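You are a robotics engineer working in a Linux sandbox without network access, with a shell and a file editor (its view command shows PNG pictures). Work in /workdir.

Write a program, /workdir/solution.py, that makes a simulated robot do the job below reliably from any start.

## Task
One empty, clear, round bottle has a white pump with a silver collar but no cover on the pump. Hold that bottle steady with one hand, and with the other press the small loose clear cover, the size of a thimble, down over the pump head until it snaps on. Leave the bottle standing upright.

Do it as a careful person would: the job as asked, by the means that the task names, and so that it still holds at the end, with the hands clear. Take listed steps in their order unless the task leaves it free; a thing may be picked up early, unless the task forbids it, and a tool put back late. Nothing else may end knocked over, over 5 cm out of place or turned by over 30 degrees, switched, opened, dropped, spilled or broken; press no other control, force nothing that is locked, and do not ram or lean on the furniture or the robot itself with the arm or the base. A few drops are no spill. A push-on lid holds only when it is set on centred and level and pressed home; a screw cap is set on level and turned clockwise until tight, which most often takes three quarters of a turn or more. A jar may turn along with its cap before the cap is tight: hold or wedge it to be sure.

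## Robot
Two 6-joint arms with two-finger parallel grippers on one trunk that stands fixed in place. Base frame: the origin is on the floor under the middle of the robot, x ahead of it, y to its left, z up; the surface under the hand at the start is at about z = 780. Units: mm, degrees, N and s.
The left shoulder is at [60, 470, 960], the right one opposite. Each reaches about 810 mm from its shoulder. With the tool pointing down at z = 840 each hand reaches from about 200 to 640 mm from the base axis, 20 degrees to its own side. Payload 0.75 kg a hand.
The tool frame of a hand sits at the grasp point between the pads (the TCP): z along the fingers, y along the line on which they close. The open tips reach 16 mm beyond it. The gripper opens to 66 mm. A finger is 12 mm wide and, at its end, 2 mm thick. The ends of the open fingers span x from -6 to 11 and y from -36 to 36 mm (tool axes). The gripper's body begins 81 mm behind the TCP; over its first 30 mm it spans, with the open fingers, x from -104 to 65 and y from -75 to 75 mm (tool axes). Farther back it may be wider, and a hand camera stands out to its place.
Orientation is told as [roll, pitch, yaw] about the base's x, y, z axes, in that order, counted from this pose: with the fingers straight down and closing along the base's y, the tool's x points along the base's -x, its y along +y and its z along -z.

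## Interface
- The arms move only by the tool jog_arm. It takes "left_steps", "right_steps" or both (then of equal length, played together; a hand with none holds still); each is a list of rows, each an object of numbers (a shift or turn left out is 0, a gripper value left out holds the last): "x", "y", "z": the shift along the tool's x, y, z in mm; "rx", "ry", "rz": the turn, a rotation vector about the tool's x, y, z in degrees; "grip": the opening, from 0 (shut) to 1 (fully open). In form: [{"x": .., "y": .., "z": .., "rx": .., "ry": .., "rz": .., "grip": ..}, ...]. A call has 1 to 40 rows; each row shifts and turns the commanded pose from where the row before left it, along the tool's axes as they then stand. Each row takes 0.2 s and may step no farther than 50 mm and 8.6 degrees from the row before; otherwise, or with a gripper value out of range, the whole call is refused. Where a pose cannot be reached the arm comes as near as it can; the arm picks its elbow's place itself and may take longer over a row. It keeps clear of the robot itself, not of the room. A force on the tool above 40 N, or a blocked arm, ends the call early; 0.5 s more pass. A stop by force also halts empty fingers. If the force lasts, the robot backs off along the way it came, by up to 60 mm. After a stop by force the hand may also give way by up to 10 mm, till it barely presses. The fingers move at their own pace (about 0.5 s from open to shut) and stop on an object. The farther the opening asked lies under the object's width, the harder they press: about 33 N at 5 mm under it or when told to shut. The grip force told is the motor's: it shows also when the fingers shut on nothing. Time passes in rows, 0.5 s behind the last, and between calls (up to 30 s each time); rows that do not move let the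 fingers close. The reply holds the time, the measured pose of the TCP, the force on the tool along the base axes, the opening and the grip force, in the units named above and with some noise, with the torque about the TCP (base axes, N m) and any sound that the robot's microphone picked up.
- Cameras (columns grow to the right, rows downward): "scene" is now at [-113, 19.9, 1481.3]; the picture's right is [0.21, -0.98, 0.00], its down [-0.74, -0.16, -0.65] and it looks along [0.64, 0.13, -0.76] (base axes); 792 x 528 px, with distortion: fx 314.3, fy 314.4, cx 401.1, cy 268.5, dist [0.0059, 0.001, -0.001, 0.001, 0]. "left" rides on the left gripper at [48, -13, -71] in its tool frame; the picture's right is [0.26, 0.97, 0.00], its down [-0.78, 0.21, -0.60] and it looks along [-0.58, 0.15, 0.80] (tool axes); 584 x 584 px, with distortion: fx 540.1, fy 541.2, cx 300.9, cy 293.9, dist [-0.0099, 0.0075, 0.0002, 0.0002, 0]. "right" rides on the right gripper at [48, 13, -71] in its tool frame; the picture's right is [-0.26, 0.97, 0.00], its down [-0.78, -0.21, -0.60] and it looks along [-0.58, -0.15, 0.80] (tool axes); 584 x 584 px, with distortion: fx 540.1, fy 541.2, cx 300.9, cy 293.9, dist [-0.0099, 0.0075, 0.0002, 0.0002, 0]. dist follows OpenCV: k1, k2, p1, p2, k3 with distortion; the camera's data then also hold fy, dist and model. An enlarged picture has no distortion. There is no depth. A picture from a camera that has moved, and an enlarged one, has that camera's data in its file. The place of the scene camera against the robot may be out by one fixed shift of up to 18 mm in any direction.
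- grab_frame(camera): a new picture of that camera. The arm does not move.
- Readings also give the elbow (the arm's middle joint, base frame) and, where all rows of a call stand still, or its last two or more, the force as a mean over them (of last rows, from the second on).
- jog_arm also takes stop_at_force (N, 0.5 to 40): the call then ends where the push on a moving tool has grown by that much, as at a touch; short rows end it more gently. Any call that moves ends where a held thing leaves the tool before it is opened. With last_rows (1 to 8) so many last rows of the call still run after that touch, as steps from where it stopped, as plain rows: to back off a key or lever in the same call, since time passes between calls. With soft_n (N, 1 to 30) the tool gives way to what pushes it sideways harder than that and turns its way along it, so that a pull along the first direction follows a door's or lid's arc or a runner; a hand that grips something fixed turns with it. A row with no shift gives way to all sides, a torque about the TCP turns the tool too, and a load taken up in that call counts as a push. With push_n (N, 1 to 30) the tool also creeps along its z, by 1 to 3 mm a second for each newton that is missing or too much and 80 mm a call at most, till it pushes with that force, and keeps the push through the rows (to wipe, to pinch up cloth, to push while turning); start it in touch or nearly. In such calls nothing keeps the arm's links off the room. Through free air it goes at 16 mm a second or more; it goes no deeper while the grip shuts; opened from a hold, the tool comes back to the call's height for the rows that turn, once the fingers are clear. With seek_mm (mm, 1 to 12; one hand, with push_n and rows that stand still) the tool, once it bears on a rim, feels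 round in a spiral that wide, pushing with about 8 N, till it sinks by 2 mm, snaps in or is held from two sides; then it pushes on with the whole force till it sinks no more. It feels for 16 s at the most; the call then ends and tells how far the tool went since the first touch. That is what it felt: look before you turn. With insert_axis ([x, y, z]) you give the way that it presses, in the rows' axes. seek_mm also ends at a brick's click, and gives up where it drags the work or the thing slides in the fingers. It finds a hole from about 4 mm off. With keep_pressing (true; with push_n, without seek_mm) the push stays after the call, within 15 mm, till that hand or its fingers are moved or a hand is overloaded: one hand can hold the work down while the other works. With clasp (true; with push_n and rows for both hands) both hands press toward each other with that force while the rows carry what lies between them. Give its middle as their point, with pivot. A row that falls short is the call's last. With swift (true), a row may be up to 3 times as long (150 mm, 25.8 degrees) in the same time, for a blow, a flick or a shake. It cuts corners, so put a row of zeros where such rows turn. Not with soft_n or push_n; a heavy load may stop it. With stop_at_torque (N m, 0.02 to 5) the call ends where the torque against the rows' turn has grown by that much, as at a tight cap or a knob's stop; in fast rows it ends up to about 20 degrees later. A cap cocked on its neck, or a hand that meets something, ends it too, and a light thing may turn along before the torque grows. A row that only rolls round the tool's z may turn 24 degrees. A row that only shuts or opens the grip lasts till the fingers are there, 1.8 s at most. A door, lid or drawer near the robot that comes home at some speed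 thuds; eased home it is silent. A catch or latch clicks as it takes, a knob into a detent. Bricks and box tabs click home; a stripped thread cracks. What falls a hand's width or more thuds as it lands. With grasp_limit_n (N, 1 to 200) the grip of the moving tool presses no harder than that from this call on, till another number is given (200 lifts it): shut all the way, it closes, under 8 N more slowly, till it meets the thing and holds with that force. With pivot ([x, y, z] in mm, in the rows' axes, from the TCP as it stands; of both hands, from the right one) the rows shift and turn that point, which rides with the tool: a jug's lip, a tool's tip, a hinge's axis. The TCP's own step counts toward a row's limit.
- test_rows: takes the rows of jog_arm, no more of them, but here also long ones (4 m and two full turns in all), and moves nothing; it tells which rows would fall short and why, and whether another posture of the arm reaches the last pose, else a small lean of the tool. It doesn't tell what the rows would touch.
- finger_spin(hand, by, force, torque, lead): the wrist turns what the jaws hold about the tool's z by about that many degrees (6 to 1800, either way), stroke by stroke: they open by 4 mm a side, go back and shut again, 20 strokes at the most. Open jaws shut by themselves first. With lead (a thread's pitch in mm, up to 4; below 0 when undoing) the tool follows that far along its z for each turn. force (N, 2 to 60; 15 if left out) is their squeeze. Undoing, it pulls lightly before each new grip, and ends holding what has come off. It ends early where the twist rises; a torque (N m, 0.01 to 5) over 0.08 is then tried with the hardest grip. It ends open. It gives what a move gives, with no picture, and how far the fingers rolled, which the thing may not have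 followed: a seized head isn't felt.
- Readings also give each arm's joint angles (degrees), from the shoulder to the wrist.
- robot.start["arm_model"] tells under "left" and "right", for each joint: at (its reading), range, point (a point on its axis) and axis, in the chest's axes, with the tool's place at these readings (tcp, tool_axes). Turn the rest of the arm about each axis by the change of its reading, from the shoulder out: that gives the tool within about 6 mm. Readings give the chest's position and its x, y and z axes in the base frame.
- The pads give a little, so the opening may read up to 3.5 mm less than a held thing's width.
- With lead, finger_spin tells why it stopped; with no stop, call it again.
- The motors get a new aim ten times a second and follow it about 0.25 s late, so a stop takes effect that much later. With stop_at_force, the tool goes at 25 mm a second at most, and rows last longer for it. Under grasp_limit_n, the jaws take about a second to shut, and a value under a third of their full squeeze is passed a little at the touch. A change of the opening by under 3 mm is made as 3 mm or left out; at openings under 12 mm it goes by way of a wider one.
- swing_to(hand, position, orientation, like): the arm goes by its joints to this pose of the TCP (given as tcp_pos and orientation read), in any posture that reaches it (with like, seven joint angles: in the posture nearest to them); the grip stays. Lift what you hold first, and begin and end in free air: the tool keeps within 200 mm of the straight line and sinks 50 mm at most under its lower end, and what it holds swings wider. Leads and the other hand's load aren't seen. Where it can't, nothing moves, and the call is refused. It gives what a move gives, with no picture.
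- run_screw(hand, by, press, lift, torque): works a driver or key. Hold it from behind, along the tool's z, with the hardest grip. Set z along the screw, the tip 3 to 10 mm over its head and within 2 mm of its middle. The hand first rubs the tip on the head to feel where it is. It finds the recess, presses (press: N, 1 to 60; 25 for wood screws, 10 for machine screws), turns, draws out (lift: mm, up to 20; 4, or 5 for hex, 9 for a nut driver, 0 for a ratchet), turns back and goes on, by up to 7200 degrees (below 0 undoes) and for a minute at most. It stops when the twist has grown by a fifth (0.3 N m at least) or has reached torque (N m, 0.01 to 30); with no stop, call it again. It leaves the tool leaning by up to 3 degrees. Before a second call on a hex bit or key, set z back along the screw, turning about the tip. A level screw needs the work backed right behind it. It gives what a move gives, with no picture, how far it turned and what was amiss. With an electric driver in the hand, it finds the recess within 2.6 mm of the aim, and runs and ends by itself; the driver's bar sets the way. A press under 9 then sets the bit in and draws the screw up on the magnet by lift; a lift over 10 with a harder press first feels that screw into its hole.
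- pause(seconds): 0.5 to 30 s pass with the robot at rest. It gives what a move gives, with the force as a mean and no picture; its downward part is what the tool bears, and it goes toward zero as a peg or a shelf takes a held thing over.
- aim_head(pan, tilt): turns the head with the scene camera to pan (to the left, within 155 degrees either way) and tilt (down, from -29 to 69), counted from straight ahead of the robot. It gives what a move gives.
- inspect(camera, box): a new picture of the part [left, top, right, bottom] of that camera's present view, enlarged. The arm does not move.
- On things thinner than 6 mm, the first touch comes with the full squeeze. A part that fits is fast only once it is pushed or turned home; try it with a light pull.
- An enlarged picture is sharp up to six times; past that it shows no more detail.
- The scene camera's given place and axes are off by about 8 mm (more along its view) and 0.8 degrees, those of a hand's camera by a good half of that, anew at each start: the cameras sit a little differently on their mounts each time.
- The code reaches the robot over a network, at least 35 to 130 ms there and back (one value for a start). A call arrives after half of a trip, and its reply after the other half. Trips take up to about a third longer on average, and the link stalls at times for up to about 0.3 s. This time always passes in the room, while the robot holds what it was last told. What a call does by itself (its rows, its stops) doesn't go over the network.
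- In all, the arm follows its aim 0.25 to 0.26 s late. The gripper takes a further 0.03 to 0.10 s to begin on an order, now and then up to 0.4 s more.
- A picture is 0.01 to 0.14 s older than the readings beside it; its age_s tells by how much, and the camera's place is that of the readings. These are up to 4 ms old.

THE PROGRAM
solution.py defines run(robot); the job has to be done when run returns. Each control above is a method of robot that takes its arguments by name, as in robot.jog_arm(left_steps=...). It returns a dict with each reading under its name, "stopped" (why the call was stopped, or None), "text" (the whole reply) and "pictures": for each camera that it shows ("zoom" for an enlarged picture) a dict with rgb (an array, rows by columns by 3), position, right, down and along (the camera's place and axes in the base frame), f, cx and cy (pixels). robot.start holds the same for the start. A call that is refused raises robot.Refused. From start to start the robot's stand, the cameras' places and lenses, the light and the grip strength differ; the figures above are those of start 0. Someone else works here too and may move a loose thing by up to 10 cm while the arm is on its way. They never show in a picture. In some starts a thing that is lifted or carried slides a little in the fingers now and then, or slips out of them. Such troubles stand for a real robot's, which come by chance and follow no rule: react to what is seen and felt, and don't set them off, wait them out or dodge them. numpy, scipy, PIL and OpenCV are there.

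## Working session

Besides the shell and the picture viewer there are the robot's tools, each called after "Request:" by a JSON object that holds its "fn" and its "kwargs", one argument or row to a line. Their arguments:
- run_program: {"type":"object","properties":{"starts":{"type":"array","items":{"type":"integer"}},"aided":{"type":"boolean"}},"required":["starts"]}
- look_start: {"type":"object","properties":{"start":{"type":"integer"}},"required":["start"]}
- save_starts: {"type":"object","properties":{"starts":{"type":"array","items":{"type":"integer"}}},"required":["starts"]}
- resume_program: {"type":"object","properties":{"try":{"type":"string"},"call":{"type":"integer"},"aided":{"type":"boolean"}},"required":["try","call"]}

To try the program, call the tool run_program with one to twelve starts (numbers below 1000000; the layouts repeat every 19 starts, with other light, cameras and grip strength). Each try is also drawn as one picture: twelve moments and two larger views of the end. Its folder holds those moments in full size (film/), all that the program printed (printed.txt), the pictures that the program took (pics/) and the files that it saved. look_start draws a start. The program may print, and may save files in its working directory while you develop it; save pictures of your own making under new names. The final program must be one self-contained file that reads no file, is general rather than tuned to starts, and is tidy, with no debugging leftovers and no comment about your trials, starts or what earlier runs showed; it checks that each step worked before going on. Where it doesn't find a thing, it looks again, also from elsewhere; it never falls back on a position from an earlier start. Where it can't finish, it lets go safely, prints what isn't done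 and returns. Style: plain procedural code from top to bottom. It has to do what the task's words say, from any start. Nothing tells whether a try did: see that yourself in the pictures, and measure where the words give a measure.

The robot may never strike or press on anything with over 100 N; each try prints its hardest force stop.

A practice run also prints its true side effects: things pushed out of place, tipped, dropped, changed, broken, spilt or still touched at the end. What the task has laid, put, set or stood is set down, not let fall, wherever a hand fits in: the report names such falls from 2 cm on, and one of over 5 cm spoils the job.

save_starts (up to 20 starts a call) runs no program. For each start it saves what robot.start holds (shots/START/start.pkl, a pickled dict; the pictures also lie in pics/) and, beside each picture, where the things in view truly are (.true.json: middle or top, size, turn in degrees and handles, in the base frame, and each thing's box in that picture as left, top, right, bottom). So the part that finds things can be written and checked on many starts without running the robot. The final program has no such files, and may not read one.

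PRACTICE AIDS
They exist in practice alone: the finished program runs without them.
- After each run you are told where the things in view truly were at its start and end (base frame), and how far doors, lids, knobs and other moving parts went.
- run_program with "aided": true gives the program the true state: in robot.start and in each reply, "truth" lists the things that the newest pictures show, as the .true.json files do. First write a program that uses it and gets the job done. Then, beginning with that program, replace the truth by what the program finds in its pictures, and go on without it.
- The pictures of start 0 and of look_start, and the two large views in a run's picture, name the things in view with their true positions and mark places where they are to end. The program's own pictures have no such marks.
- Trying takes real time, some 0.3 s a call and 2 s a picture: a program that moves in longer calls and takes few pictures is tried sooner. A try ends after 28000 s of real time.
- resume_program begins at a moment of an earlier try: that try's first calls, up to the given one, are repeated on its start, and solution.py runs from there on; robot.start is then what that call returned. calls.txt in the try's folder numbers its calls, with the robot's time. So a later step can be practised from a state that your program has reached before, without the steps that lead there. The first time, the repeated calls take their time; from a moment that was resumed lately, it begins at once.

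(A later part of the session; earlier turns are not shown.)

Request:
{"fn": "run_program", "kwargs": {
  "starts": [14,15,22,23,24,25,26,27,28,29,30,31],
  "aided": true
}}

```text
start 14: the program ran to its end; ended at 195 s after 137 calls; force stops 0; side effects: none; picture: runs/014_start14/film.png
truly, at the start (base frame, mm): round bottle middle [500.0, -70.0, 843.0], turned -90.0 degrees; treatment pump middle [500.0, -70.0, 853.0], turned -90.0 degrees; clear round bottle pump head middle [500.0, -70.0, 925.0], slid to -0.0 (shut 0.0, open 5.0); overcap middle [340.0, -100.0, 794.0], turned -90.0 degrees; round bottle middle [517.0, 111.0, 799.0], turned 2.0 degrees; overcap middle [627.0, -447.0, 927.0], turned -90.0 degrees; clear lotion sample bottle pump head middle [627.0, -447.0, 929.0], slid to -0.0 (shut 0.0, open 5.0); treatment pump middle [627.0, -447.0, 857.0], turned -90.0 degrees; round bottle middle [555.0, 111.0, 799.0], turned 2.0 degrees; drip tray middle [575.0, -395.0, 791.0], turned -90.0 degrees; round bottle middle [593.0, 112.0, 799.0], turned 1.0 degrees; lotion sample bottle middle [627.0, -447.0, 846.0], turned -90.0 degrees
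truly, at the end (base frame, mm): round bottle middle [502.0, -69.0, 843.0], turned -89.0 degrees; treatment pump middle [502.0, -69.0, 853.0], turned -89.0 degrees; short treatment pump middle [503.0, 435.0, 848.0], turned -78.0 degrees; square bottle middle [503.0, 435.0, 838.0], turned -78.0 degrees; overcap middle [627.0, -447.0, 927.0], turned -90.0 degrees; clear lotion sample bottle pump head middle [627.0, -447.0, 929.0], slid to -0.0 (shut 0.0, open 5.0); round bottle middle [517.0, 111.0, 799.0], turned 2.0 degrees; treatment pump middle [627.0, -447.0, 857.0], turned -90.0 degrees; round bottle middle [555.0, 111.0, 799.0], turned 2.0 degrees; slim bottle middle [595.0, 410.0, 854.0], turned -90.0 degrees; drip tray middle [575.0, -395.0, 791.0], turned -90.0 degrees; lotion sample bottle middle [627.0, -447.0, 846.0], turned -90.0 degrees; slim bottle middle [585.0, 475.0, 854.0], turned -90.0 degrees; overcap middle [502.0, -69.0, 923.0], turned -55.0 degrees; clear round bottle pump head middle [502.0, -69.0, 925.0], slid to -0.0 (shut 0.0, open 5.0); round bottle middle [593.0, 112.0, 799.0], turned 1.0 degrees
truly, parts that move: clear round bottle pump head slides from 0 (shut) to 5 (open) mm: -0 at the start, -0 to -0 on the way, -0 at the end; clear lotion sample bottle pump head slides from 0 (shut) to 5 (open) mm: -0 at the start, -0 to -0 on the way, -0 at the end; brown slim bottle pump head slides from 0 (shut) to 5 (open) mm: -0 at the start, -0 to -0 on the way, -0 at the end; clear square bottle pump head slides from 0 (shut) to 5 (open) mm: -0 at the start, -0 to -0 on the way, -0 at the end
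pressed 5 True
find_cover FAILED call 133
Not done: the cover was not found, so the cover is not on
END [502. -69. 923.] 0 [502. -69. 853.] 0 calls 137 pics 45

start 15: the program ran to its end; ended at 146 s after 98 calls; force stops 0; side effects: none; picture: runs/014_start15/film.png
truly, at the start (base frame, mm): round bottle middle [500.0, -20.0, 843.0], turned -90.0 degrees; treatment pump middle [500.0, -20.0, 853.0], turned -90.0 degrees; overcap middle [340.0, -50.0, 794.0], turned -90.0 degrees; clear round bottle pump head middle [500.0, -20.0, 925.0], slid to -0.0 (shut 0.0, open 5.0); round bottle middle [517.0, 161.0, 799.0], turned 2.0 degrees; round bottle middle [555.0, 161.0, 799.0], turned 2.0 degrees; round bottle middle [593.0, 162.0, 799.0], turned 1.0 degrees
truly, at the end (base frame, mm): round bottle middle [500.0, -18.0, 843.0], turned -91.0 degrees; treatment pump middle [500.0, -18.0, 853.0], turned -91.0 degrees; overcap middle [500.0, -18.0, 923.0], turned -63.0 degrees; clear round bottle pump head middle [500.0, -18.0, 925.0], slid to -0.0 (shut 0.0, open 5.0); round bottle middle [517.0, 161.0, 799.0], turned 2.0 degrees; round bottle middle [555.0, 161.0, 799.0], turned 2.0 degrees; overcap middle [627.0, -397.0, 927.0], turned -90.0 degrees; clear lotion sample bottle pump head middle [627.0, -397.0, 929.0], slid to -0.0 (shut 0.0, open 5.0); square bottle middle [503.0, 485.0, 838.0], turned -78.0 degrees; treatment pump middle [627.0, -397.0, 857.0], turned -90.0 degrees; drip tray middle [575.0, -345.0, 791.0], turned -90.0 degrees; round bottle middle [593.0, 162.0, 799.0], turned 1.0 degrees; lotion sample bottle middle [627.0, -397.0, 846.0], turned -90.0 degrees; slim bottle middle [595.0, 460.0, 854.0], turned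 -90.0 degrees; round bottle middle [630.0, 164.0, 799.0], turned -179.0 degrees
truly, parts that move: clear round bottle pump head slides from 0 (shut) to 5 (open) mm: -0 at the start, -0 to -0 on the way, -0 at the end; clear square bottle pump head slides from 0 (shut) to 5 (open) mm: -0 at the start, -0 to -0 on the way, -0 at the end; clear lotion sample bottle pump head slides from 0 (shut) to 5 (open) mm: -0 at the start, -0 to -0 on the way, -0 at the end
SLID [ 6.1 -0.4 -2. ] 3.6 pic 23
SLID [-4.9  0.3  2.7] 1.8 pic 24
pressed 4 True
Done: the cover is on and the bottle stands.
END [500. -18. 923.] 0 [500. -18. 853.] 0 calls 98 pics 28

start 22: the program ran to its end; ended at 194 s after 131 calls; force stops 0; side effects: none; picture: runs/014_start22/film.png
truly, at the start (base frame, mm): round bottle middle [550.0, -70.0, 843.0], turned -90.0 degrees; treatment pump middle [550.0, -70.0, 853.0], turned -90.0 degrees; clear round bottle pump head middle [550.0, -70.0, 925.0], slid to -0.0 (shut 0.0, open 5.0); overcap middle [390.0, -100.0, 794.0], turned -90.0 degrees; round bottle middle [567.0, 111.0, 799.0], turned 2.0 degrees; round bottle middle [605.0, 111.0, 799.0], turned 2.0 degrees; round bottle middle [643.0, 112.0, 799.0], turned 1.0 degrees
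truly, at the end (base frame, mm): round bottle middle [555.0, -64.0, 843.0], turned -89.0 degrees; treatment pump middle [555.0, -64.0, 853.0], turned -89.0 degrees; short treatment pump middle [553.0, 435.0, 848.0], turned -78.0 degrees; overcap middle [555.0, -64.0, 923.0], turned -62.0 degrees; clear round bottle pump head middle [555.0, -65.0, 925.0], slid to -0.0 (shut 0.0, open 5.0); square bottle middle [553.0, 435.0, 838.0], turned -78.0 degrees; round bottle middle [567.0, 111.0, 799.0], turned 2.0 degrees; slim bottle middle [645.0, 410.0, 854.0], turned -90.0 degrees; round bottle middle [605.0, 111.0, 799.0], turned 2.0 degrees; drip tray middle [625.0, -395.0, 791.0], turned -90.0 degrees; treatment pump middle [677.0, -447.0, 857.0], turned -90.0 degrees; overcap middle [640.0, 545.0, 946.0], turned -90.0 degrees; brown slim bottle pump head middle [640.0, 545.0, 948.0], slid to -0.0 (shut 0.0, open 5.0); round bottle middle [643.0, 112.0, 799.0], turned 1.0 degrees
truly, parts that move: clear round bottle pump head slides from 0 (shut) to 5 (open) mm: -0 at the start, -0 to -0 on the way, -0 at the end; clear square bottle pump head slides from 0 (shut) to 5 (open) mm: -0 at the start, -0 to -0 on the way, -0 at the end; brown slim bottle pump head slides from 0 (shut) to 5 (open) mm: -0 at the start, -0 to -0 on the way, -0 at the end; clear lotion sample bottle pump head slides from 0 (shut) to 5 (open) mm: -0 at the start, -0 to -0 on the way, -0 at the end
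set_cover FAILED call 38
set_cover FAILED call 58
SLID [-0.9  0.3 -0.3] 1.0 pic 32
pressed 5 True
Done: the cover is on and the bottle stands.
END [555. -64. 923.] 0 [555. -64. 853.] 0 calls 131 pics 41

start 23: the program ran to its end; ended at 146 s after 97 calls; force stops 0; side effects: none; picture: runs/014_start23/film.png
truly, at the start (base frame, mm): round bottle middle [500.0, -20.0, 843.0], turned -90.0 degrees; treatment pump middle [500.0, -20.0, 853.0], turned -90.0 degrees; clear round bottle pump head middle [500.0, -20.0, 925.0], slid to -0.0 (shut 0.0, open 5.0); overcap middle [340.0, -50.0, 794.0], turned -90.0 degrees; round bottle middle [517.0, 161.0, 799.0], turned 2.0 degrees; round bottle middle [555.0, 161.0, 799.0], turned 2.0 degrees; round bottle middle [593.0, 162.0, 799.0], turned 1.0 degrees; overcap middle [627.0, -397.0, 927.0], turned -90.0 degrees; clear lotion sample bottle pump head middle [627.0, -397.0, 929.0], slid to -0.0 (shut 0.0, open 5.0); treatment pump middle [627.0, -397.0, 857.0], turned -90.0 degrees; round bottle middle [630.0, 164.0, 799.0], turned -179.0 degrees
truly, at the end (base frame, mm): round bottle middle [501.0, -20.0, 843.0], turned -89.0 degrees; treatment pump middle [501.0, -20.0, 853.0], turned -89.0 degrees; short treatment pump middle [503.0, 485.0, 848.0], turned -78.0 degrees; overcap middle [501.0, -20.0, 923.0], turned -64.0 degrees; clear round bottle pump head middle [501.0, -20.0, 925.0], slid to -0.0 (shut 0.0, open 5.0); round bottle middle [517.0, 161.0, 799.0], turned 2.0 degrees; square bottle middle [503.0, 485.0, 838.0], turned -78.0 degrees; round bottle middle [555.0, 161.0, 799.0], turned 2.0 degrees; overcap middle [627.0, -397.0, 927.0], turned -90.0 degrees;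 clear lotion sample bottle pump head middle [627.0, -397.0, 929.0], slid to -0.0 (shut 0.0, open 5.0); treatment pump middle [627.0, -397.0, 857.0], turned -90.0 degrees; drip tray middle [575.0, -345.0, 791.0], turned -90.0 degrees; round bottle middle [593.0, 162.0, 799.0], turned 1.0 degrees; slim bottle middle [595.0, 460.0, 854.0], turned -90.0 degrees; lotion sample bottle middle [627.0, -397.0, 846.0], turned -90.0 degrees; round bottle middle [630.0, 164.0, 799.0], turned -179.0 degrees
truly, parts that move: clear round bottle pump head slides from 0 (shut) to 5 (open) mm: -0 at the start, -0 to -0 on the way, -0 at the end; clear lotion sample bottle pump head slides from 0 (shut) to 5 (open) mm: -0 at the start, -0 to -0 on the way, -0 at the end; clear square bottle pump head slides from 0 (shut) to 5 (open) mm: -0 at the start, -0 to -0 on the way, -0 at the end; brown slim bottle pump head slides from 0 (shut) to 5 (open) mm: -0 at the start, -0 to -0 on the way, -0 at the end
SLID [ 0.3 -0.2 -2.6] 1.4 pic 16
SLID [-0.5  0.3  1. ] 0.8 pic 26
pressed 4 True
Done: the cover is on and the bottle stands.
END [501. -20. 923.] 0 [501. -20. 853.] 0 calls 97 pics 30

start 24: the program ran to its end; ended at 130 s after 88 calls; force stops 0; side effects: none; picture: runs/014_start24/film.png
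truly, at the start (base frame, mm): round bottle middle [500.0, -70.0, 843.0], turned -90.0 degrees; treatment pump middle [500.0, -70.0, 853.0], turned -90.0 degrees; clear round bottle pump head middle [500.0, -70.0, 925.0], slid to -0.0 (shut 0.0, open 5.0); overcap middle [340.0, -100.0, 794.0], turned -90.0 degrees; overcap middle [627.0, -447.0, 927.0], turned -90.0 degrees; clear lotion sample bottle pump head middle [627.0, -447.0, 929.0], slid to -0.0 (shut 0.0, open 5.0); treatment pump middle [627.0, -447.0, 857.0], turned -90.0 degrees; round bottle middle [517.0, 111.0, 799.0], turned 2.0 degrees; drip tray middle [575.0, -395.0, 791.0], turned -90.0 degrees; lotion sample bottle middle [627.0, -447.0, 846.0], turned -90.0 degrees; round bottle middle [555.0, 111.0, 799.0], turned 2.0 degrees; round bottle middle [593.0, 112.0, 799.0], turned 1.0 degrees; round bottle middle [630.0, 114.0, 799.0], turned -179.0 degrees
truly, at the end (base frame, mm): round bottle middle [502.0, -69.0, 843.0], turned -89.0 degrees; treatment pump middle [502.0, -69.0, 853.0], turned -89.0 degrees; overcap middle [502.0, -69.0, 923.0], turned -64.0 degrees; clear round bottle pump head middle [502.0, -69.0, 925.0], slid to -0.0 (shut 0.0, open 5.0); square bottle middle [503.0, 435.0, 838.0], turned -78.0 degrees; round bottle middle [517.0, 111.0, 799.0], turned 2.0 degrees; round bottle middle [555.0, 111.0, 799.0], turned 2.0 degrees; slim bottle middle [595.0, 410.0, 854.0], turned -90.0 degrees; treatment pump middle [627.0, -447.0, 857.0], turned -90.0 degrees; drip tray middle [575.0, -395.0, 791.0], turned -90.0 degrees; slim bottle middle [585.0, 475.0, 854.0], turned -90.0 degrees; round bottle middle [593.0, 112.0, 799.0], turned 1.0 degrees; overcap middle [590.0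, 545.0, 946.0], turned -90.0 degrees; brown slim bottle pump head middle [590.0, 545.0, 948.0], slid to -0.0 (shut 0.0, open 5.0); lotion sample bottle middle [627.0, -447.0, 846.0], turned -90.0 degrees; round bottle middle [630.0, 114.0, 799.0], turned -179.0 degrees
truly, parts that move: clear round bottle pump head slides from 0 (shut) to 5 (open) mm: -0 at the start, -0 to -0 on the way, -0 at the end; clear lotion sample bottle pump head slides from 0 (shut) to 5 (open) mm: -0 at the start, -0 to -0 on the way, -0 at the end; brown slim bottle pump head slides from 0 (shut) to 5 (open) mm: -0 at the start, -0 to -0 on the way, -0 at the end
pressed 3 True
Done: the cover is on and the bottle stands.
END [502. -69. 923.] 0 [502. -69. 853.] 0 calls 88 pics 26

start 25: the program ran to its end; ended at 152 s after 105 calls; force stops 0; side effects: none; picture: runs/014_start25/film.png
truly, at the start (base frame, mm): round bottle middle [550.0, -70.0, 843.0], turned -90.0 degrees; treatment pump middle [550.0, -70.0, 853.0], turned -90.0 degrees; clear round bottle pump head middle [550.0, -70.0, 925.0], slid to -0.0 (shut 0.0, open 5.0); overcap middle [677.0, -447.0, 927.0], turned -90.0 degrees; clear lotion sample bottle pump head middle [677.0, -447.0, 929.0], slid to -0.0 (shut 0.0, open 5.0); treatment pump middle [677.0, -447.0, 857.0], turned -90.0 degrees; overcap middle [390.0, -100.0, 794.0], turned -90.0 degrees; drip tray middle [625.0, -395.0, 791.0], turned -90.0 degrees; lotion sample bottle middle [677.0, -447.0, 846.0], turned -90.0 degrees; round bottle middle [567.0, 111.0, 799.0], turned 2.0 degrees; round bottle middle [605.0, 111.0, 799.0], turned 2.0 degrees; small beaker middle [665.0, -575.0, 808.0], turned -105.0 degrees
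truly, at the end (base frame, mm): round bottle middle [551.0, -69.0, 843.0], turned -89.0 degrees; treatment pump middle [551.0, -69.0, 853.0], turned -89.0 degrees; short treatment pump middle [553.0, 435.0, 848.0], turned -78.0 degrees; overcap middle [551.0, -69.0, 923.0], turned -62.0 degrees; clear round bottle pump head middle [551.0, -69.0, 925.0], slid to -0.0 (shut 0.0, open 5.0); square bottle middle [553.0, 435.0, 838.0], turned -78.0 degrees; round bottle middle [567.0, 111.0, 799.0], turned 2.0 degrees; round bottle middle [605.0, 111.0, 799.0], turned 2.0 degrees; slim bottle middle [645.0, 410.0, 854.0], turned -90.0 degrees; clear lotion sample bottle pump head middle [677.0, -447.0, 929.0], slid to -0.0 (shut 0.0, open 5.0); drip tray middle [625.0, -395.0, 791.0], turned -90.0 degrees; slim bottle middle [635.0, 475.0, 854.0], turned -90.0 degrees; treatment pump middle [677.0, -447.0, 857.0], turned -90.0 degrees; round bottle middle [643.0, 112.0, 799.0], turned 1.0 degrees; overcap middle [640.0, 545.0, 946.0], turned -90.0 degrees; brown slim bottle pump head middle [640.0, 545.0, 948.0], slid to -0.0 (shut 0.0, open 5.0)
truly, parts that move: clear round bottle pump head slides from 0 (shut) to 5 (open) mm: -0 at the start, -0 to -0 on the way, -0 at the end; clear lotion sample bottle pump head slides from 0 (shut) to 5 (open) mm: -0 at the start, -0 to -0 on the way, -0 at the end; clear square bottle pump head slides from 0 (shut) to 5 (open) mm: -0 at the start, -0 to -0 on the way, -0 at the end; brown slim bottle pump head slides from 0 (shut) to 5 (open) mm: -0 at the start, -0 to -0 on the way, -0 at the end
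SLID [-0.3 -0.1 -2.5] 0.3 pic 18
pressed 5 True
Done: the cover is on and the bottle stands.
END [551. -69. 923.] 0 [551. -69. 853.] 0 calls 105 pics 28

start 26: the program ran to its end; ended at 161 s after 104 calls; force stops 0; side effects: none; picture: runs/014_start26/film.png
truly, at the start (base frame, mm): round bottle middle [500.0, -20.0, 843.0], turned -90.0 degrees; treatment pump middle [500.0, -20.0, 853.0], turned -90.0 degrees; clear round bottle pump head middle [500.0, -20.0, 925.0], slid to -0.0 (shut 0.0, open 5.0); overcap middle [340.0, -50.0, 794.0], turned -90.0 degrees; round bottle middle [517.0, 161.0, 799.0], turned 2.0 degrees; round bottle middle [555.0, 161.0, 799.0], turned 2.0 degrees; overcap middle [627.0, -397.0, 927.0], turned -90.0 degrees; clear lotion sample bottle pump head middle [627.0, -397.0, 929.0], slid to -0.0 (shut 0.0, open 5.0); round bottle middle [593.0, 162.0, 799.0], turned 1.0 degrees; treatment pump middle [627.0, -397.0, 857.0], turned -90.0 degrees; drip tray middle [575.0, -345.0, 791.0], turned -90.0 degrees; round bottle middle [630.0, 164.0, 799.0], turned -179.0 degrees; lotion sample bottle middle [627.0, -397.0, 846.0], turned -90.0 degrees; overcap middle [503.0, 485.0, 914.0], turned -78.0 degrees; clear square bottle pump head middle [503.0, 485.0, 916.0], slid to -0.0 (shut 0.0, open 5.0); short treatment pump middle [503.0, 485.0, 848.0], turned -78.0 degrees
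truly, at the end (base frame, mm): round bottle middle [503.0, -18.0, 843.0], turned -88.0 degrees; treatment pump middle [503.0, -18.0, 853.0], turned -88.0 degrees; short treatment pump middle [503.0, 485.0, 848.0], turned -78.0 degrees; overcap middle [503.0, -18.0, 923.0], turned -51.0 degrees; clear round bottle pump head middle [503.0, -18.0, 925.0], slid to -0.0 (shut 0.0, open 5.0); round bottle middle [517.0, 161.0, 799.0], turned 2.0 degrees; square bottle middle [503.0, 485.0, 838.0], turned -78.0 degrees; round bottle middle [555.0, 161.0, 799.0], turned 2.0 degrees; overcap middle [627.0, -397.0, 927.0], turned -90.0 degrees; clear lotion sample bottle pump head middle [627.0, -397.0, 929.0], slid to -0.0 (shut 0.0, open 5.0); treatment pump middle [627.0, -397.0, 857.0], turned -90.0 degrees; drip tray middle [575.0, -345.0, 791.0], turned -90.0 degrees; round bottle middle [593.0, 162.0, 799.0], turned 1.0 degrees; slim bottle middle [595.0, 460.0, 854.0], turned -90.0 degrees; lotion sample bottle middle [627.0, -397.0, 846.0], turned -90.0 degrees; round bottle middle [630.0, 164.0, 799.0], turned -179.0 degrees
truly, parts that move: clear round bottle pump head slides from 0 (shut) to 5 (open) mm: -0 at the start, -0 to -0 on the way, -0 at the end; clear lotion sample bottle pump head slides from 0 (shut) to 5 (open) mm: -0 at the start, -0 to -0 on the way, -0 at the end; clear square bottle pump head slides from 0 (shut) to 5 (open) mm: -0 at the start, -0 to -0 on the way, -0 at the end
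pressed 4 True
Done: the cover is on and the bottle stands.
END [503. -18. 923.] 0 [503. -18. 853.] 0 calls 104 pics 31

start 27: the program ran to its end; ended at 142 s after 95 calls; force stops 0; side effects: none; picture: runs/014_start27/film.png
truly, at the start (base frame, mm): round bottle middle [500.0, -70.0, 843.0], turned -90.0 degrees; treatment pump middle [500.0, -70.0, 853.0], turned -90.0 degrees; clear round bottle pump head middle [500.0, -70.0, 925.0], slid to -0.0 (shut 0.0, open 5.0); round bottle middle [517.0, 111.0, 799.0], turned 2.0 degrees; overcap middle [340.0, -100.0, 794.0], turned -90.0 degrees; round bottle middle [555.0, 111.0, 799.0], turned 2.0 degrees; round bottle middle [593.0, 112.0, 799.0], turned 1.0 degrees; round bottle middle [630.0, 114.0, 799.0], turned -179.0 degrees; overcap middle [627.0, -447.0, 927.0], turned -90.0 degrees; clear lotion sample bottle pump head middle [627.0, -447.0, 929.0], slid to -0.0 (shut 0.0, open 5.0); overcap middle [503.0, 435.0, 914.0], turned -78.0 degrees; clear square bottle pump head middle [503.0, 435.0, 916.0], slid to -0.0 (shut 0.0, open 5.0); treatment pump middle [627.0, -447.0, 857.0], turned -90.0 degrees; short treatment pump middle [503.0, 435.0, 848.0], turned -78.0 degrees; drip tray middle [575.0, -395.0, 791.0], turned -90.0 degrees; lotion sample bottle middle [627.0, -447.0, 846.0], turned -90.0 degrees
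truly, at the end (base frame, mm): round bottle middle [502.0, -69.0, 843.0], turned -88.0 degrees; treatment pump middle [502.0, -69.0, 853.0], turned -88.0 degrees; short treatment pump middle [503.0, 435.0, 848.0], turned -78.0 degrees; overcap middle [502.0, -69.0, 923.0], turned -63.0 degrees; clear round bottle pump head middle [502.0, -69.0, 925.0], slid to -0.0 (shut 0.0, open 5.0); square bottle middle [503.0, 435.0, 838.0], turned -78.0 degrees; round bottle middle [517.0, 111.0, 799.0], turned 2.0 degrees; round bottle middle [555.0, 111.0, 799.0], turned 2.0 degrees; overcap middle [627.0, -447.0, 927.0], turned -90.0 degrees; clear lotion sample bottle pump head middle [627.0, -447.0, 929.0], slid to -0.0 (shut 0.0, open 5.0); treatment pump middle [627.0, -447.0, 857.0], turned -90.0 degrees; drip tray middle [575.0, -395.0, 791.0], turned -90.0 degrees; slim bottle middle [585.0, 475.0, 854.0], turned -90.0 degrees; round bottle middle [593.0, 112.0, 799.0], turned 1.0 degrees; lotion sample bottle middle [627.0, -447.0, 846.0], turned -90.0 degrees; round bottle middle [630.0, 114.0, 799.0], turned -179.0 degrees
truly, parts that move: clear round bottle pump head slides from 0 (shut) to 5 (open) mm: -0 at the start, -0 to -0 on the way, -0 at the end; clear lotion sample bottle pump head slides from 0 (shut) to 5 (open) mm: -0 at the start, -0 to -0 on the way, -0 at the end; clear square bottle pump head slides from 0 (shut) to 5 (open) mm: -0 at the start, -0 to -0 on the way, -0 at the end; scale tare key slides from 0 (shut) to 2 (open) mm: -0 at the start, -0 to -0 on the way, -0 at the end
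SLID [ 0.1 -0.3 -2.6] 0.9 pic 15
pressed 5 True
Done: the cover is on and the bottle stands.
END [502. -69. 923.] 0 [502. -69. 853.] 0 calls 95 pics 27

start 28: the program ran to its end; ended at 131 s after 86 calls; force stops 0; side effects: none; picture: runs/014_start28/film.png
truly, at the start (base frame, mm): round bottle middle [550.0, -70.0, 843.0], turned -90.0 degrees; treatment pump middle [550.0, -70.0, 853.0], turned -90.0 degrees; overcap middle [390.0, -100.0, 794.0], turned -90.0 degrees; clear round bottle pump head middle [550.0, -70.0, 925.0], slid to -0.0 (shut 0.0, open 5.0); round bottle middle [567.0, 111.0, 799.0], turned 2.0 degrees; round bottle middle [605.0, 111.0, 799.0], turned 2.0 degrees; overcap middle [677.0, -447.0, 927.0], turned -90.0 degrees; clear lotion sample bottle pump head middle [677.0, -447.0, 929.0], slid to -0.0 (shut 0.0, open 5.0); treatment pump middle [677.0, -447.0, 857.0], turned -90.0 degrees; round bottle middle [643.0, 112.0, 799.0], turned 1.0 degrees
truly, at the end (base frame, mm): round bottle middle [550.0, -71.0, 843.0], turned -91.0 degrees; treatment pump middle [550.0, -71.0, 853.0], turned -91.0 degrees; overcap middle [550.0, -71.0, 924.0], turned -66.0 degrees; clear round bottle pump head middle [550.0, -71.0, 925.0], slid to -0.0 (shut 0.0, open 5.0); short treatment pump middle [553.0, 435.0, 848.0], turned -78.0 degrees; square bottle middle [553.0, 435.0, 838.0], turned -78.0 degrees; round bottle middle [567.0, 111.0, 799.0], turned 2.0 degrees; round bottle middle [605.0, 111.0, 799.0], turned 2.0 degrees; slim bottle middle [645.0, 410.0, 854.0], turned -90.0 degrees; overcap middle [677.0, -447.0, 927.0], turned -90.0 degrees; clear lotion sample bottle pump head middle [677.0,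 -447.0, 929.0], slid to -0.0 (shut 0.0, open 5.0); drip tray middle [625.0, -395.0, 791.0], turned -90.0 degrees; treatment pump middle [677.0, -447.0, 857.0], turned -90.0 degrees; slim bottle middle [635.0, 475.0, 854.0], turned -90.0 degrees; round bottle middle [643.0, 112.0, 799.0], turned 1.0 degrees
truly, parts that move: clear round bottle pump head slides from 0 (shut) to 5 (open) mm: -0 at the start, -0 to -0 on the way, -0 at the end; clear lotion sample bottle pump head slides from 0 (shut) to 5 (open) mm: -0 at the start, -0 to -0 on the way, -0 at the end
SLID [ 0.2 -0.2 -2.6] 1.5 pic 15
pressed 5 True
Done: the cover is on and the bottle stands.
END [550. -71. 924.] 0 [550. -71. 853.] 0 calls 86 pics 26

start 29: the program ran to its end; ended at 123 s after 83 calls; force stops 0; side effects: none; picture: runs/014_start29/film.png
truly, at the start (base frame, mm): round bottle middle [500.0, -20.0, 843.0], turned -90.0 degrees; treatment pump middle [500.0, -20.0, 853.0], turned -90.0 degrees; clear round bottle pump head middle [500.0, -20.0, 925.0], slid to -0.0 (shut 0.0, open 5.0); overcap middle [340.0, -50.0, 794.0], turned -90.0 degrees; round bottle middle [517.0, 161.0, 799.0], turned 2.0 degrees; round bottle middle [555.0, 161.0, 799.0], turned 2.0 degrees; round bottle middle [593.0, 162.0, 799.0], turned 1.0 degrees; overcap middle [627.0, -397.0, 927.0], turned -90.0 degrees; clear lotion sample bottle pump head middle [627.0, -397.0, 929.0], slid to -0.0 (shut 0.0, open 5.0); treatment pump middle [627.0, -397.0, 857.0], turned -90.0 degrees
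truly, at the end (base frame, mm): round bottle middle [501.0, -20.0, 843.0], turned -90.0 degrees; treatment pump middle [501.0, -20.0, 853.0], turned -90.0 degrees; overcap middle [501.0, -20.0, 923.0], turned -66.0 degrees; clear round bottle pump head middle [501.0, -20.0, 925.0], slid to -0.0 (shut 0.0, open 5.0); short treatment pump middle [503.0, 485.0, 848.0], turned -78.0 degrees; round bottle middle [517.0, 161.0, 799.0], turned 2.0 degrees; overcap middle [627.0, -397.0, 927.0], turned -90.0 degrees; clear lotion sample bottle pump head middle [627.0, -397.0, 929.0], slid to -0.0 (shut 0.0, open 5.0); square bottle middle [503.0, 485.0, 838.0], turned -78.0 degrees; round bottle middle [555.0, 161.0, 799.0], turned 2.0 degrees; treatment pump middle [627.0, -397.0, 857.0], turned -90.0 degrees; drip tray middle [575.0, -345.0, 791.0], turned -90.0 degrees; round bottle middle [593.0, 162.0, 799.0], turned 1.0 degrees; lotion sample bottle middle [627.0, -397.0, 846.0], turned -90.0 degrees; slim bottle middle [595.0, 460.0, 854.0], turned -90.0 degrees; round bottle middle [630.0, 164.0, 799.0], turned -179.0 degrees
truly, parts that move: clear round bottle pump head slides from 0 (shut) to 5 (open) mm: -0 at the start, -0 to -0 on the way, -0 at the end; clear lotion sample bottle pump head slides from 0 (shut) to 5 (open) mm: -0 at the start, -0 to -0 on the way, -0 at the end; clear square bottle pump head slides from 0 (shut) to 5 (open) mm: -0 at the start, -0 to -0 on the way, -0 at the end; brown slim bottle pump head slides from 0 (shut) to 5 (open) mm: -0 at the start, -0 to -0 on the way, -0 at the end
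SLID [ 2.9  0.1 -0.1] 3.8 pic 21
SLID [-2.4  0.3  0.6] 7.0 pic 22
pressed 3 True
Done: the cover is on and the bottle stands.
END [501. -20. 923.] 0 [501. -20. 853.] 0 calls 83 pics 26

start 30: the program ran to its end; ended at 154 s after 104 calls; force stops 0; side effects: none; picture: runs/014_start30/film.png
truly, at the start (base frame, mm): round bottle middle [500.0, -70.0, 843.0], turned -90.0 degrees; treatment pump middle [500.0, -70.0, 853.0], turned -90.0 degrees; clear round bottle pump head middle [500.0, -70.0, 925.0], slid to -0.0 (shut 0.0, open 5.0); overcap middle [340.0, -100.0, 794.0], turned -90.0 degrees; round bottle middle [517.0, 111.0, 799.0], turned 2.0 degrees; round bottle middle [555.0, 111.0, 799.0], turned 2.0 degrees; round bottle middle [593.0, 112.0, 799.0], turned 1.0 degrees; round bottle middle [630.0, 114.0, 799.0], turned -179.0 degrees
truly, at the end (base frame, mm): round bottle middle [502.0, -68.0, 843.0], turned -88.0 degrees; treatment pump middle [502.0, -68.0, 853.0], turned -88.0 degrees; short treatment pump middle [503.0, 435.0, 848.0], turned -78.0 degrees; overcap middle [502.0, -68.0, 923.0], turned -52.0 degrees; clear round bottle pump head middle [502.0, -68.0, 925.0], slid to -0.0 (shut 0.0, open 5.0); square bottle middle [503.0, 435.0, 838.0], turned -78.0 degrees; round bottle middle [517.0, 111.0, 799.0], turned 2.0 degrees; slim bottle middle [595.0, 410.0, 854.0], turned -90.0 degrees; round bottle middle [555.0, 111.0, 799.0], turned 2.0 degrees; overcap middle [627.0, -447.0, 927.0], turned -90.0 degrees; treatment pump middle [627.0, -447.0, 857.0], turned -90.0 degrees; drip tray middle [575.0, -395.0, 791.0], turned -90.0 degrees; slim bottle middle [585.0, 475.0, 854.0], turned -90.0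 degrees; round bottle middle [593.0, 112.0, 799.0], turned 1.0 degrees; lotion sample bottle middle [627.0, -447.0, 846.0], turned -90.0 degrees; round bottle middle [630.0, 114.0, 799.0], turned -179.0 degrees
truly, parts that move: clear round bottle pump head slides from 0 (shut) to 5 (open) mm: -0 at the start, -0 to -0 on the way, -0 at the end; clear square bottle pump head slides from 0 (shut) to 5 (open) mm: -0 at the start, -0 to -0 on the way, -0 at the end; clear lotion sample bottle pump head slides from 0 (shut) to 5 (open) mm: -0 at the start, -0 to -0 on the way, -0 at the end
pressed 5 True
Done: the cover is on and the bottle stands.
END [502. -68. 923.] 0 [502. -68. 853.] 0 calls 104 pics 30

start 31: the program ran to its end; ended at 136 s after 91 calls; force stops 0; side effects: none; picture: runs/014_start31/film.png
truly, at the start (base frame, mm): round bottle middle [550.0, -70.0, 843.0], turned -90.0 degrees; treatment pump middle [550.0, -70.0, 853.0], turned -90.0 degrees; clear round bottle pump head middle [550.0, -70.0, 925.0], slid to -0.0 (shut 0.0, open 5.0); overcap middle [390.0, -100.0, 794.0], turned -90.0 degrees; overcap middle [677.0, -447.0, 927.0], turned -90.0 degrees; drip tray middle [625.0, -395.0, 791.0], turned -90.0 degrees; treatment pump middle [677.0, -447.0, 857.0], turned -90.0 degrees; lotion sample bottle middle [677.0, -447.0, 846.0], turned -90.0 degrees; round bottle middle [567.0, 111.0, 799.0], turned 2.0 degrees; round bottle middle [605.0, 111.0, 799.0], turned 2.0 degrees
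truly, at the end (base frame, mm): round bottle middle [552.0, -68.0, 843.0], turned -89.0 degrees; treatment pump middle [552.0, -68.0, 853.0], turned -89.0 degrees; short treatment pump middle [553.0, 435.0, 848.0], turned -78.0 degrees; overcap middle [552.0, -68.0, 924.0], turned -64.0 degrees; clear round bottle pump head middle [552.0, -68.0, 925.0], slid to -0.0 (shut 0.0, open 5.0); square bottle middle [553.0, 435.0, 838.0], turned -78.0 degrees; round bottle middle [567.0, 111.0, 799.0], turned 2.0 degrees; round bottle middle [605.0, 111.0, 799.0], turned 2.0 degrees; slim bottle middle [645.0, 410.0, 854.0], turned -90.0 degrees; slim bottle middle [635.0, 475.0, 854.0], turned -90.0 degrees; drip tray middle [625.0, -395.0, 791.0], turned -90.0 degrees; round bottle middle [643.0, 112.0, 799.0], turned 1.0 degrees; treatment pump middle [677.0, -447.0, 857.0], turned -90.0 degrees; overcap middle [640.0, 545.0, 946.0], turned -90.0 degrees
truly, parts that move: clear round bottle pump head slides from 0 (shut) to 5 (open) mm: -0 at the start, -0 to -0 on the way, -0 at the end; clear square bottle pump head slides from 0 (shut) to 5 (open) mm: -0 at the start, -0 to -0 on the way, -0 at the end; brown slim bottle pump head slides from 0 (shut) to 5 (open) mm: -0 at the start, -0 to -0 on the way, -0 at the end
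pressed 4 True
Done: the cover is on and the bottle stands.
END [552. -68. 924.] 0 [552. -68. 853.] 0 calls 91 pics 27
```

```bash
cd /workdir; ls; ls dev runs | head -80; cat dev/build.sh; wc -l dev/*.py; cat dev/p1_head.py dev/p2_motion.py
```

```text
dev
pics
runs
shots
solution.py
start0
dev:
base.py
build.sh
calib.py
cmd82.py
core.py
exp.py
fit.py
kin.py
lib.py
mont.py
off.py
old
p1_head.py
p2_motion.py
p3_vision.py
p4_job.py
showlog.py
t_scan.py
tools.py
vis.py
wrap.py

runs:
002_start0
003_start0
004_start1
004_start2
004_start3
006_start0
007_start0
008_start0
009_start0
010_start4
010_start5
010_start6
011_start10
011_start11
011_start12
011_start13
011_start14
011_start15
011_start16
011_start17
011_start18
011_start7
011_start8
011_start9
012_start11
012_start13
012_start14
012_start15
012_start16
012_start18
012_start19
012_start20
012_start21
012_start7
012_start8
012_start9
013_start14
013_start21
014_start14
014_start15
014_start22
014_start23
014_start24
014_start25
014_start26
014_start27
014_start28
014_start29
014_start30
014_start31
#!/bin/bash
cd /workdir
cat dev/p1_head.py dev/p2_motion.py dev/p3_vision.py dev/p4_job.py > dev/core.py
if [ "$1" = final ]; then cp dev/core.py solution.py; else cat dev/core.py dev/wrap.py > solution.py; fi
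python3 -c "import ast;ast.parse(open('solution.py').read())"
    41 dev/base.py
    59 dev/calib.py
     1 dev/cmd82.py
   678 dev/core.py
    29 dev/exp.py
    82 dev/fit.py
    26 dev/kin.py
   258 dev/lib.py
    13 dev/mont.py
    22 dev/off.py
   115 dev/p1_head.py
    90 dev/p2_motion.py
   216 dev/p3_vision.py
   257 dev/p4_job.py
     9 dev/showlog.py
    15 dev/t_scan.py
    27 dev/tools.py
    82 dev/vis.py
   110 dev/wrap.py
  2130 total
"""Snap the small clear cover onto the pump of the open bottle.

The left hand holds the bottle. The right hand sets the cover over the pump head and
presses it home with its shut fingertips. Lengths are in mm and angles in degrees.
"""
import cv2
import numpy as np
from scipy.spatial.transform import Rotation

UP = np.array([0.0, 0.0, 1.0])
DOWN = np.diag([-1.0, 1.0, -1.0])
SIDE = {"left": 1, "right": -1}
TABLE = 780.0
PUMP_HEIGHT = 153.0
COVER_HEIGHT = 27.6
SNAPPED_DEPTH = 23.1  # a cover whose rim lies farther below the pump's top is home
CLEAR_HEIGHT = 1050.0
COVER_GRIP, BOTTLE_GRIP, MOST_PUSH = 12, 15, 36  # newtons
LOOKOUTS = np.array([[440.0, -20.0, TABLE], [440.0, -240.0, TABLE], [440.0, 200.0, TABLE], [300.0, -20.0, TABLE]])

# Round things, about their own z. The pump's origin is the top of its head, the cover's the middle of its rim.
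# walls: radius and height at both ends, points. rims: which half, radius, height, fillet, facing, points.
# solids: radius, bottom and top of what hides the outline behind it.
PUMP = {"walls": [(7.69, -1.5, 7.81, -12.5, 14), (9.75, -15, 9.75, -22, 10), (13.36, -25, 13.36, -41, 12)],
        "rims": [("end", 7.69, 0, 1.2, 1, 16), ("end", 9.75, -14.15, 0.4, 1, 14), ("end", 13.36, -23.3, 0.8, 1, 14)],
        "solids": [(8.0, -14, -0.5), (9.95, -23.3, -14.1), (13.55, -43, -23.3)]}
BOTTLE = dict(PUMP, walls=PUMP["walls"] + [(18.4, -66, 18.4, -145, 20)])
COVER = {"walls": [(10.8, 1, 10.59, 25.3, 24)],
         "rims": [("near", 10.8, 0, 0, -1, 14), ("far", 10.8, 0, 0, -1, 14), ("end", 10.59, COVER_HEIGHT, 1.6, 1, 14)],
         "solids": []}
NEAR_COVER = {"walls": COVER["walls"] + [(9.8, 2, 9.35, 24, 12)],
              "rims": [("near", 10.8, 0, 0, -1, 20), ("far", 9.8, 0.4, 0, -1, 20), ("end", 10.59, COVER_HEIGHT, 1.6, 1, 20),
                       ("far", 8.9, 26.6, 0, 1, 12), ("near", 9.2, 26.8, 0, 1, 12)],
              "solids": []}
CROWN = {"walls": [(10.65, 17, 10.59, 25.3, 10)], "rims": [("end", 10.59, COVER_HEIGHT, 1.6, 1, 20)], "solids": []}

# Leans to try, about a thing's own x and y.
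UPRIGHT = [(0, 0)]
SIDEWAYS = [(angle, 0) for angle in range(-8, 9, 2)]
FORE_AND_AFT = [(0, angle) for angle in range(-16, 17, 4)]

# Edges of the open fingers in the tool frame: from, to, points.
FINGERS = {"edges": [((-0.5, 33, 15.1), (8.0, 33, 15.1), 12), ((-1.6, 33, 13.6), (-5.0, 33, -6.9), 14),
                     ((9.2, 34.5, 13.6), (11.9, 36.9, 3.1), 10), ((-1.8, -33, 17.2), (6.7, -33, 17.2), 12),
                     ((-2.8, -33, 15.7), (-6.2, -33, -4.8), 14), ((7.9, -35.4, 15.7), (10.7, -37.8, 5.2), 10)]}
PADS = np.array([2.5, 0.0, 3.0])
FINGERTIP = np.array([8.0, 0.0, 16.2])

# Joints in the order of the arm's model: base, shoulder, (none), elbow, forearm roll, wrist, tool roll.
BASE, SHOULDER, WRIST = 0, 1, 5
TRIM_SHARE = np.array([1.0, 1.0, 0.0, 0.1, 0.1, 3.0, 0.0])
STIFFNESS = np.array([4.0, 4.0, np.inf, 6.0, 30.0, 30.0, 30.0])


# ---------------------------------------------------------------- geometry

def unit(v):
    return v / np.linalg.norm(v, axis=-1, keepdims=True)


def yaw(angle):
    return Rotation.from_euler("z", angle, degrees=True).as_matrix()


def turn_between(a, b):
    """The shortest turn that takes direction a to direction b."""
    return Rotation.align_vectors([b], [a])[0].as_matrix()


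def angle_between(a, b):
    return np.degrees(np.arctan2(np.linalg.norm(np.cross(a, b)), a @ b))


def tool_axes(heading, dip):
    """Tool axes with the fingers pointing along heading, dip below level, and closing sideways."""
    return yaw(heading) @ Rotation.from_euler("y", 90 + dip, degrees=True).as_matrix()


def bearing(hand, point):
    """The heading from a hand's shoulder to a point."""
    return np.degrees(np.arctan2(point[1] - 470 * SIDE[hand], point[0] - 60))


def behind(axes):
    """The level direction from the fingers to the wrist."""
    return -unit(axes[:, 2] * [1, 1, 0])


def forward(model, joints, point=(0.0, 0.0, 0.0)):
    """Place of a tool point, the tool's axes and how both move with each joint (per radian)."""
    turn, shift = np.eye(3), np.array(model["chest"], float)
    axes, pivots = [], []
    for axis, pivot, angle in zip(np.array(model["axis"]), np.array(model["point"]), np.subtract(joints, model["at"])):
        axes.append(turn @ axis)
        pivots.append(turn @ pivot + shift)
        step = Rotation.from_rotvec(axis * angle, degrees=True).as_matrix()
        turn, shift = turn @ step, turn @ (pivot - step @ pivot) + shift
    tool = turn @ np.array(model["tool_axes"]).T
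    place = turn @ model["tcp"] + shift + tool @ point
    return place, tool, np.vstack([np.cross(axes, place - np.array(pivots)).T, 200 * np.array(axes).T])


def inverse(model, place, axes, joints):
    """Joint angles for a pose, from a guess, and by how much they miss it."""
    low, high = np.array(model["range"]).T
    for _ in range(60):
        at, tool, jacobian = forward(model, joints)
        miss = np.r_[place - at, 200 * Rotation.from_matrix(axes @ tool.T).as_rotvec()]
        if np.linalg.norm(miss) < 0.03:
            break
        step = np.degrees(jacobian.T @ np.linalg.solve(jacobian @ jacobian.T + 25 * np.eye(6), miss))
        joints = np.clip(joints + step / max(1, np.abs(step).max() / 15), low, high)
    return np.array(joints), np.linalg.norm(miss)


# ---------------------------------------------------------------- moving

def pose(rig, hand):
    """The measured place and axes of a tool."""
    turn = Rotation.from_euler("xyz", rig["now"][hand + "_orientation"], degrees=True)
    return np.array(rig["now"][hand + "_tcp_pos"], float), turn.as_matrix() @ DOWN


def joints_at(rig, hand, place, axes):
    return inverse(rig["model"][hand], place, axes, rig["now"][hand + "_joint angles"])[0]


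def gap(rig, hand):
    return rig["now"][hand + "_finger_gap"]


def jog(rig, hand, rows, **options):
    """Play rows on one hand, let the arm settle, and listen for the cover's snap."""
    rig["now"] = rig["robot"].jog_arm(**{hand + "_steps": rows + [{}, {}]}, **options)
    rig["snap"] = rig["snap"] or "snap" in rig["now"]["text"]
    if rig["now"]["stopped"]:
        rig["aim"][hand] = pose(rig, hand)
    return not rig["now"]["stopped"]


def set_grip(rig, hand, opening):
    jog(rig, hand, [{"grip": opening}], grasp_limit_n=BOTTLE_GRIP if hand == "left" else COVER_GRIP)


def command(rig, hand, place, axes, pace=30.0):
    """Lead the commanded pose along a straight line, pace mm a row. False if the arm was stopped."""
    start, start_axes = rig["aim"][hand]
    turn = Rotation.from_matrix(start_axes.T @ axes).as_rotvec(degrees=True)
    count = int(np.clip(np.ceil(max(np.linalg.norm(place - start) / pace, np.linalg.norm(turn) / 7)), 1, 38))
    rows = []
    for k in range(count):
        row_axes = start_axes @ Rotation.from_rotvec(turn * k / count, degrees=True).as_matrix()
        values = np.r_[row_axes.T @ (place - start), turn] / count
        rows.append(dict(zip(("x", "y", "z", "rx", "ry", "rz"), values.tolist())))
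    rig["aim"][hand] = (place, axes)
    return jog(rig, hand, rows)


def turn_joints(rig, hand, step, pace=15.0):
    """Turn the joints by step, taking up the slack that friction leaves in the base and the shoulder."""
    joints = joints_at(rig, hand, *pose(rig, hand))
    lead = joints_at(rig, hand, *rig["aim"][hand]) - joints
    for joint, least, back, ahead, most in ((BASE, 0.02, -0.08, 0.08, 1.0), (SHOULDER, 0.12, -1.4, 0.3, 0.9)):
        if step[joint] > least:
            lead[joint] = np.clip(lead[joint], ahead, most)
        elif step[joint] < -least:
            lead[joint] = min(lead[joint], back)
    return command(rig, hand, *forward(rig["model"][hand], joints + step + lead)[:2], pace)


def steer(rig, hand, place, axes, pace=15.0):
    """Bring the measured pose to a pose near by."""
    return turn_joints(rig, hand, joints_at(rig, hand, place, axes) - joints_at(rig, hand, *pose(rig, hand)), pace)


def trim(rig, hand, point, goal, sideways=0.4, upright=1.5, tries=4):
    """Bring a tool point to goal by small turns of the joints that follow best; the tool leans a little."""
    for _ in range(tries):
        place, axes = pose(rig, hand)
        miss = goal - place - axes @ point
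        if np.hypot(*miss[:2]) < sideways and abs(miss[2]) < upright:
            break
        jacobian = forward(rig["model"][hand], joints_at(rig, hand, place, axes), point)[2][:3]
        step = TRIM_SHARE * (jacobian.T @ np.linalg.solve(jacobian * TRIM_SHARE @ jacobian.T, miss))
        if not turn_joints(rig, hand, np.degrees(step), 5.0):
            break


def bear_down(rig, hand, newtons):
    """Add to the downward push of a tool that is in touch, without moving or tilting it."""
    jacobian = forward(rig["model"][hand], joints_at(rig, hand, *pose(rig, hand)), FINGERTIP)[2]
    joints = joints_at(rig, hand, *rig["aim"][hand]) - newtons * jacobian[2] / 1000 / STIFFNESS
    return command(rig, hand, *forward(rig["model"][hand], joints)[:2], 4.0)


def withdraw(rig, hand):
    """Draw a hand back along its fingers, then up and aside, out of the scene camera's way."""
    place, axes = pose(rig, hand)
    if place[2] < CLEAR_HEIGHT - 50:
        place = place - 80 * axes[:, 2] + 20 * UP
        command(rig, hand, place, axes)
        command(rig, hand, np.r_[place[:2], CLEAR_HEIGHT], axes)
    command(rig, hand, np.array([300.0, 270.0 * SIDE[hand], CLEAR_HEIGHT]), DOWN)
```

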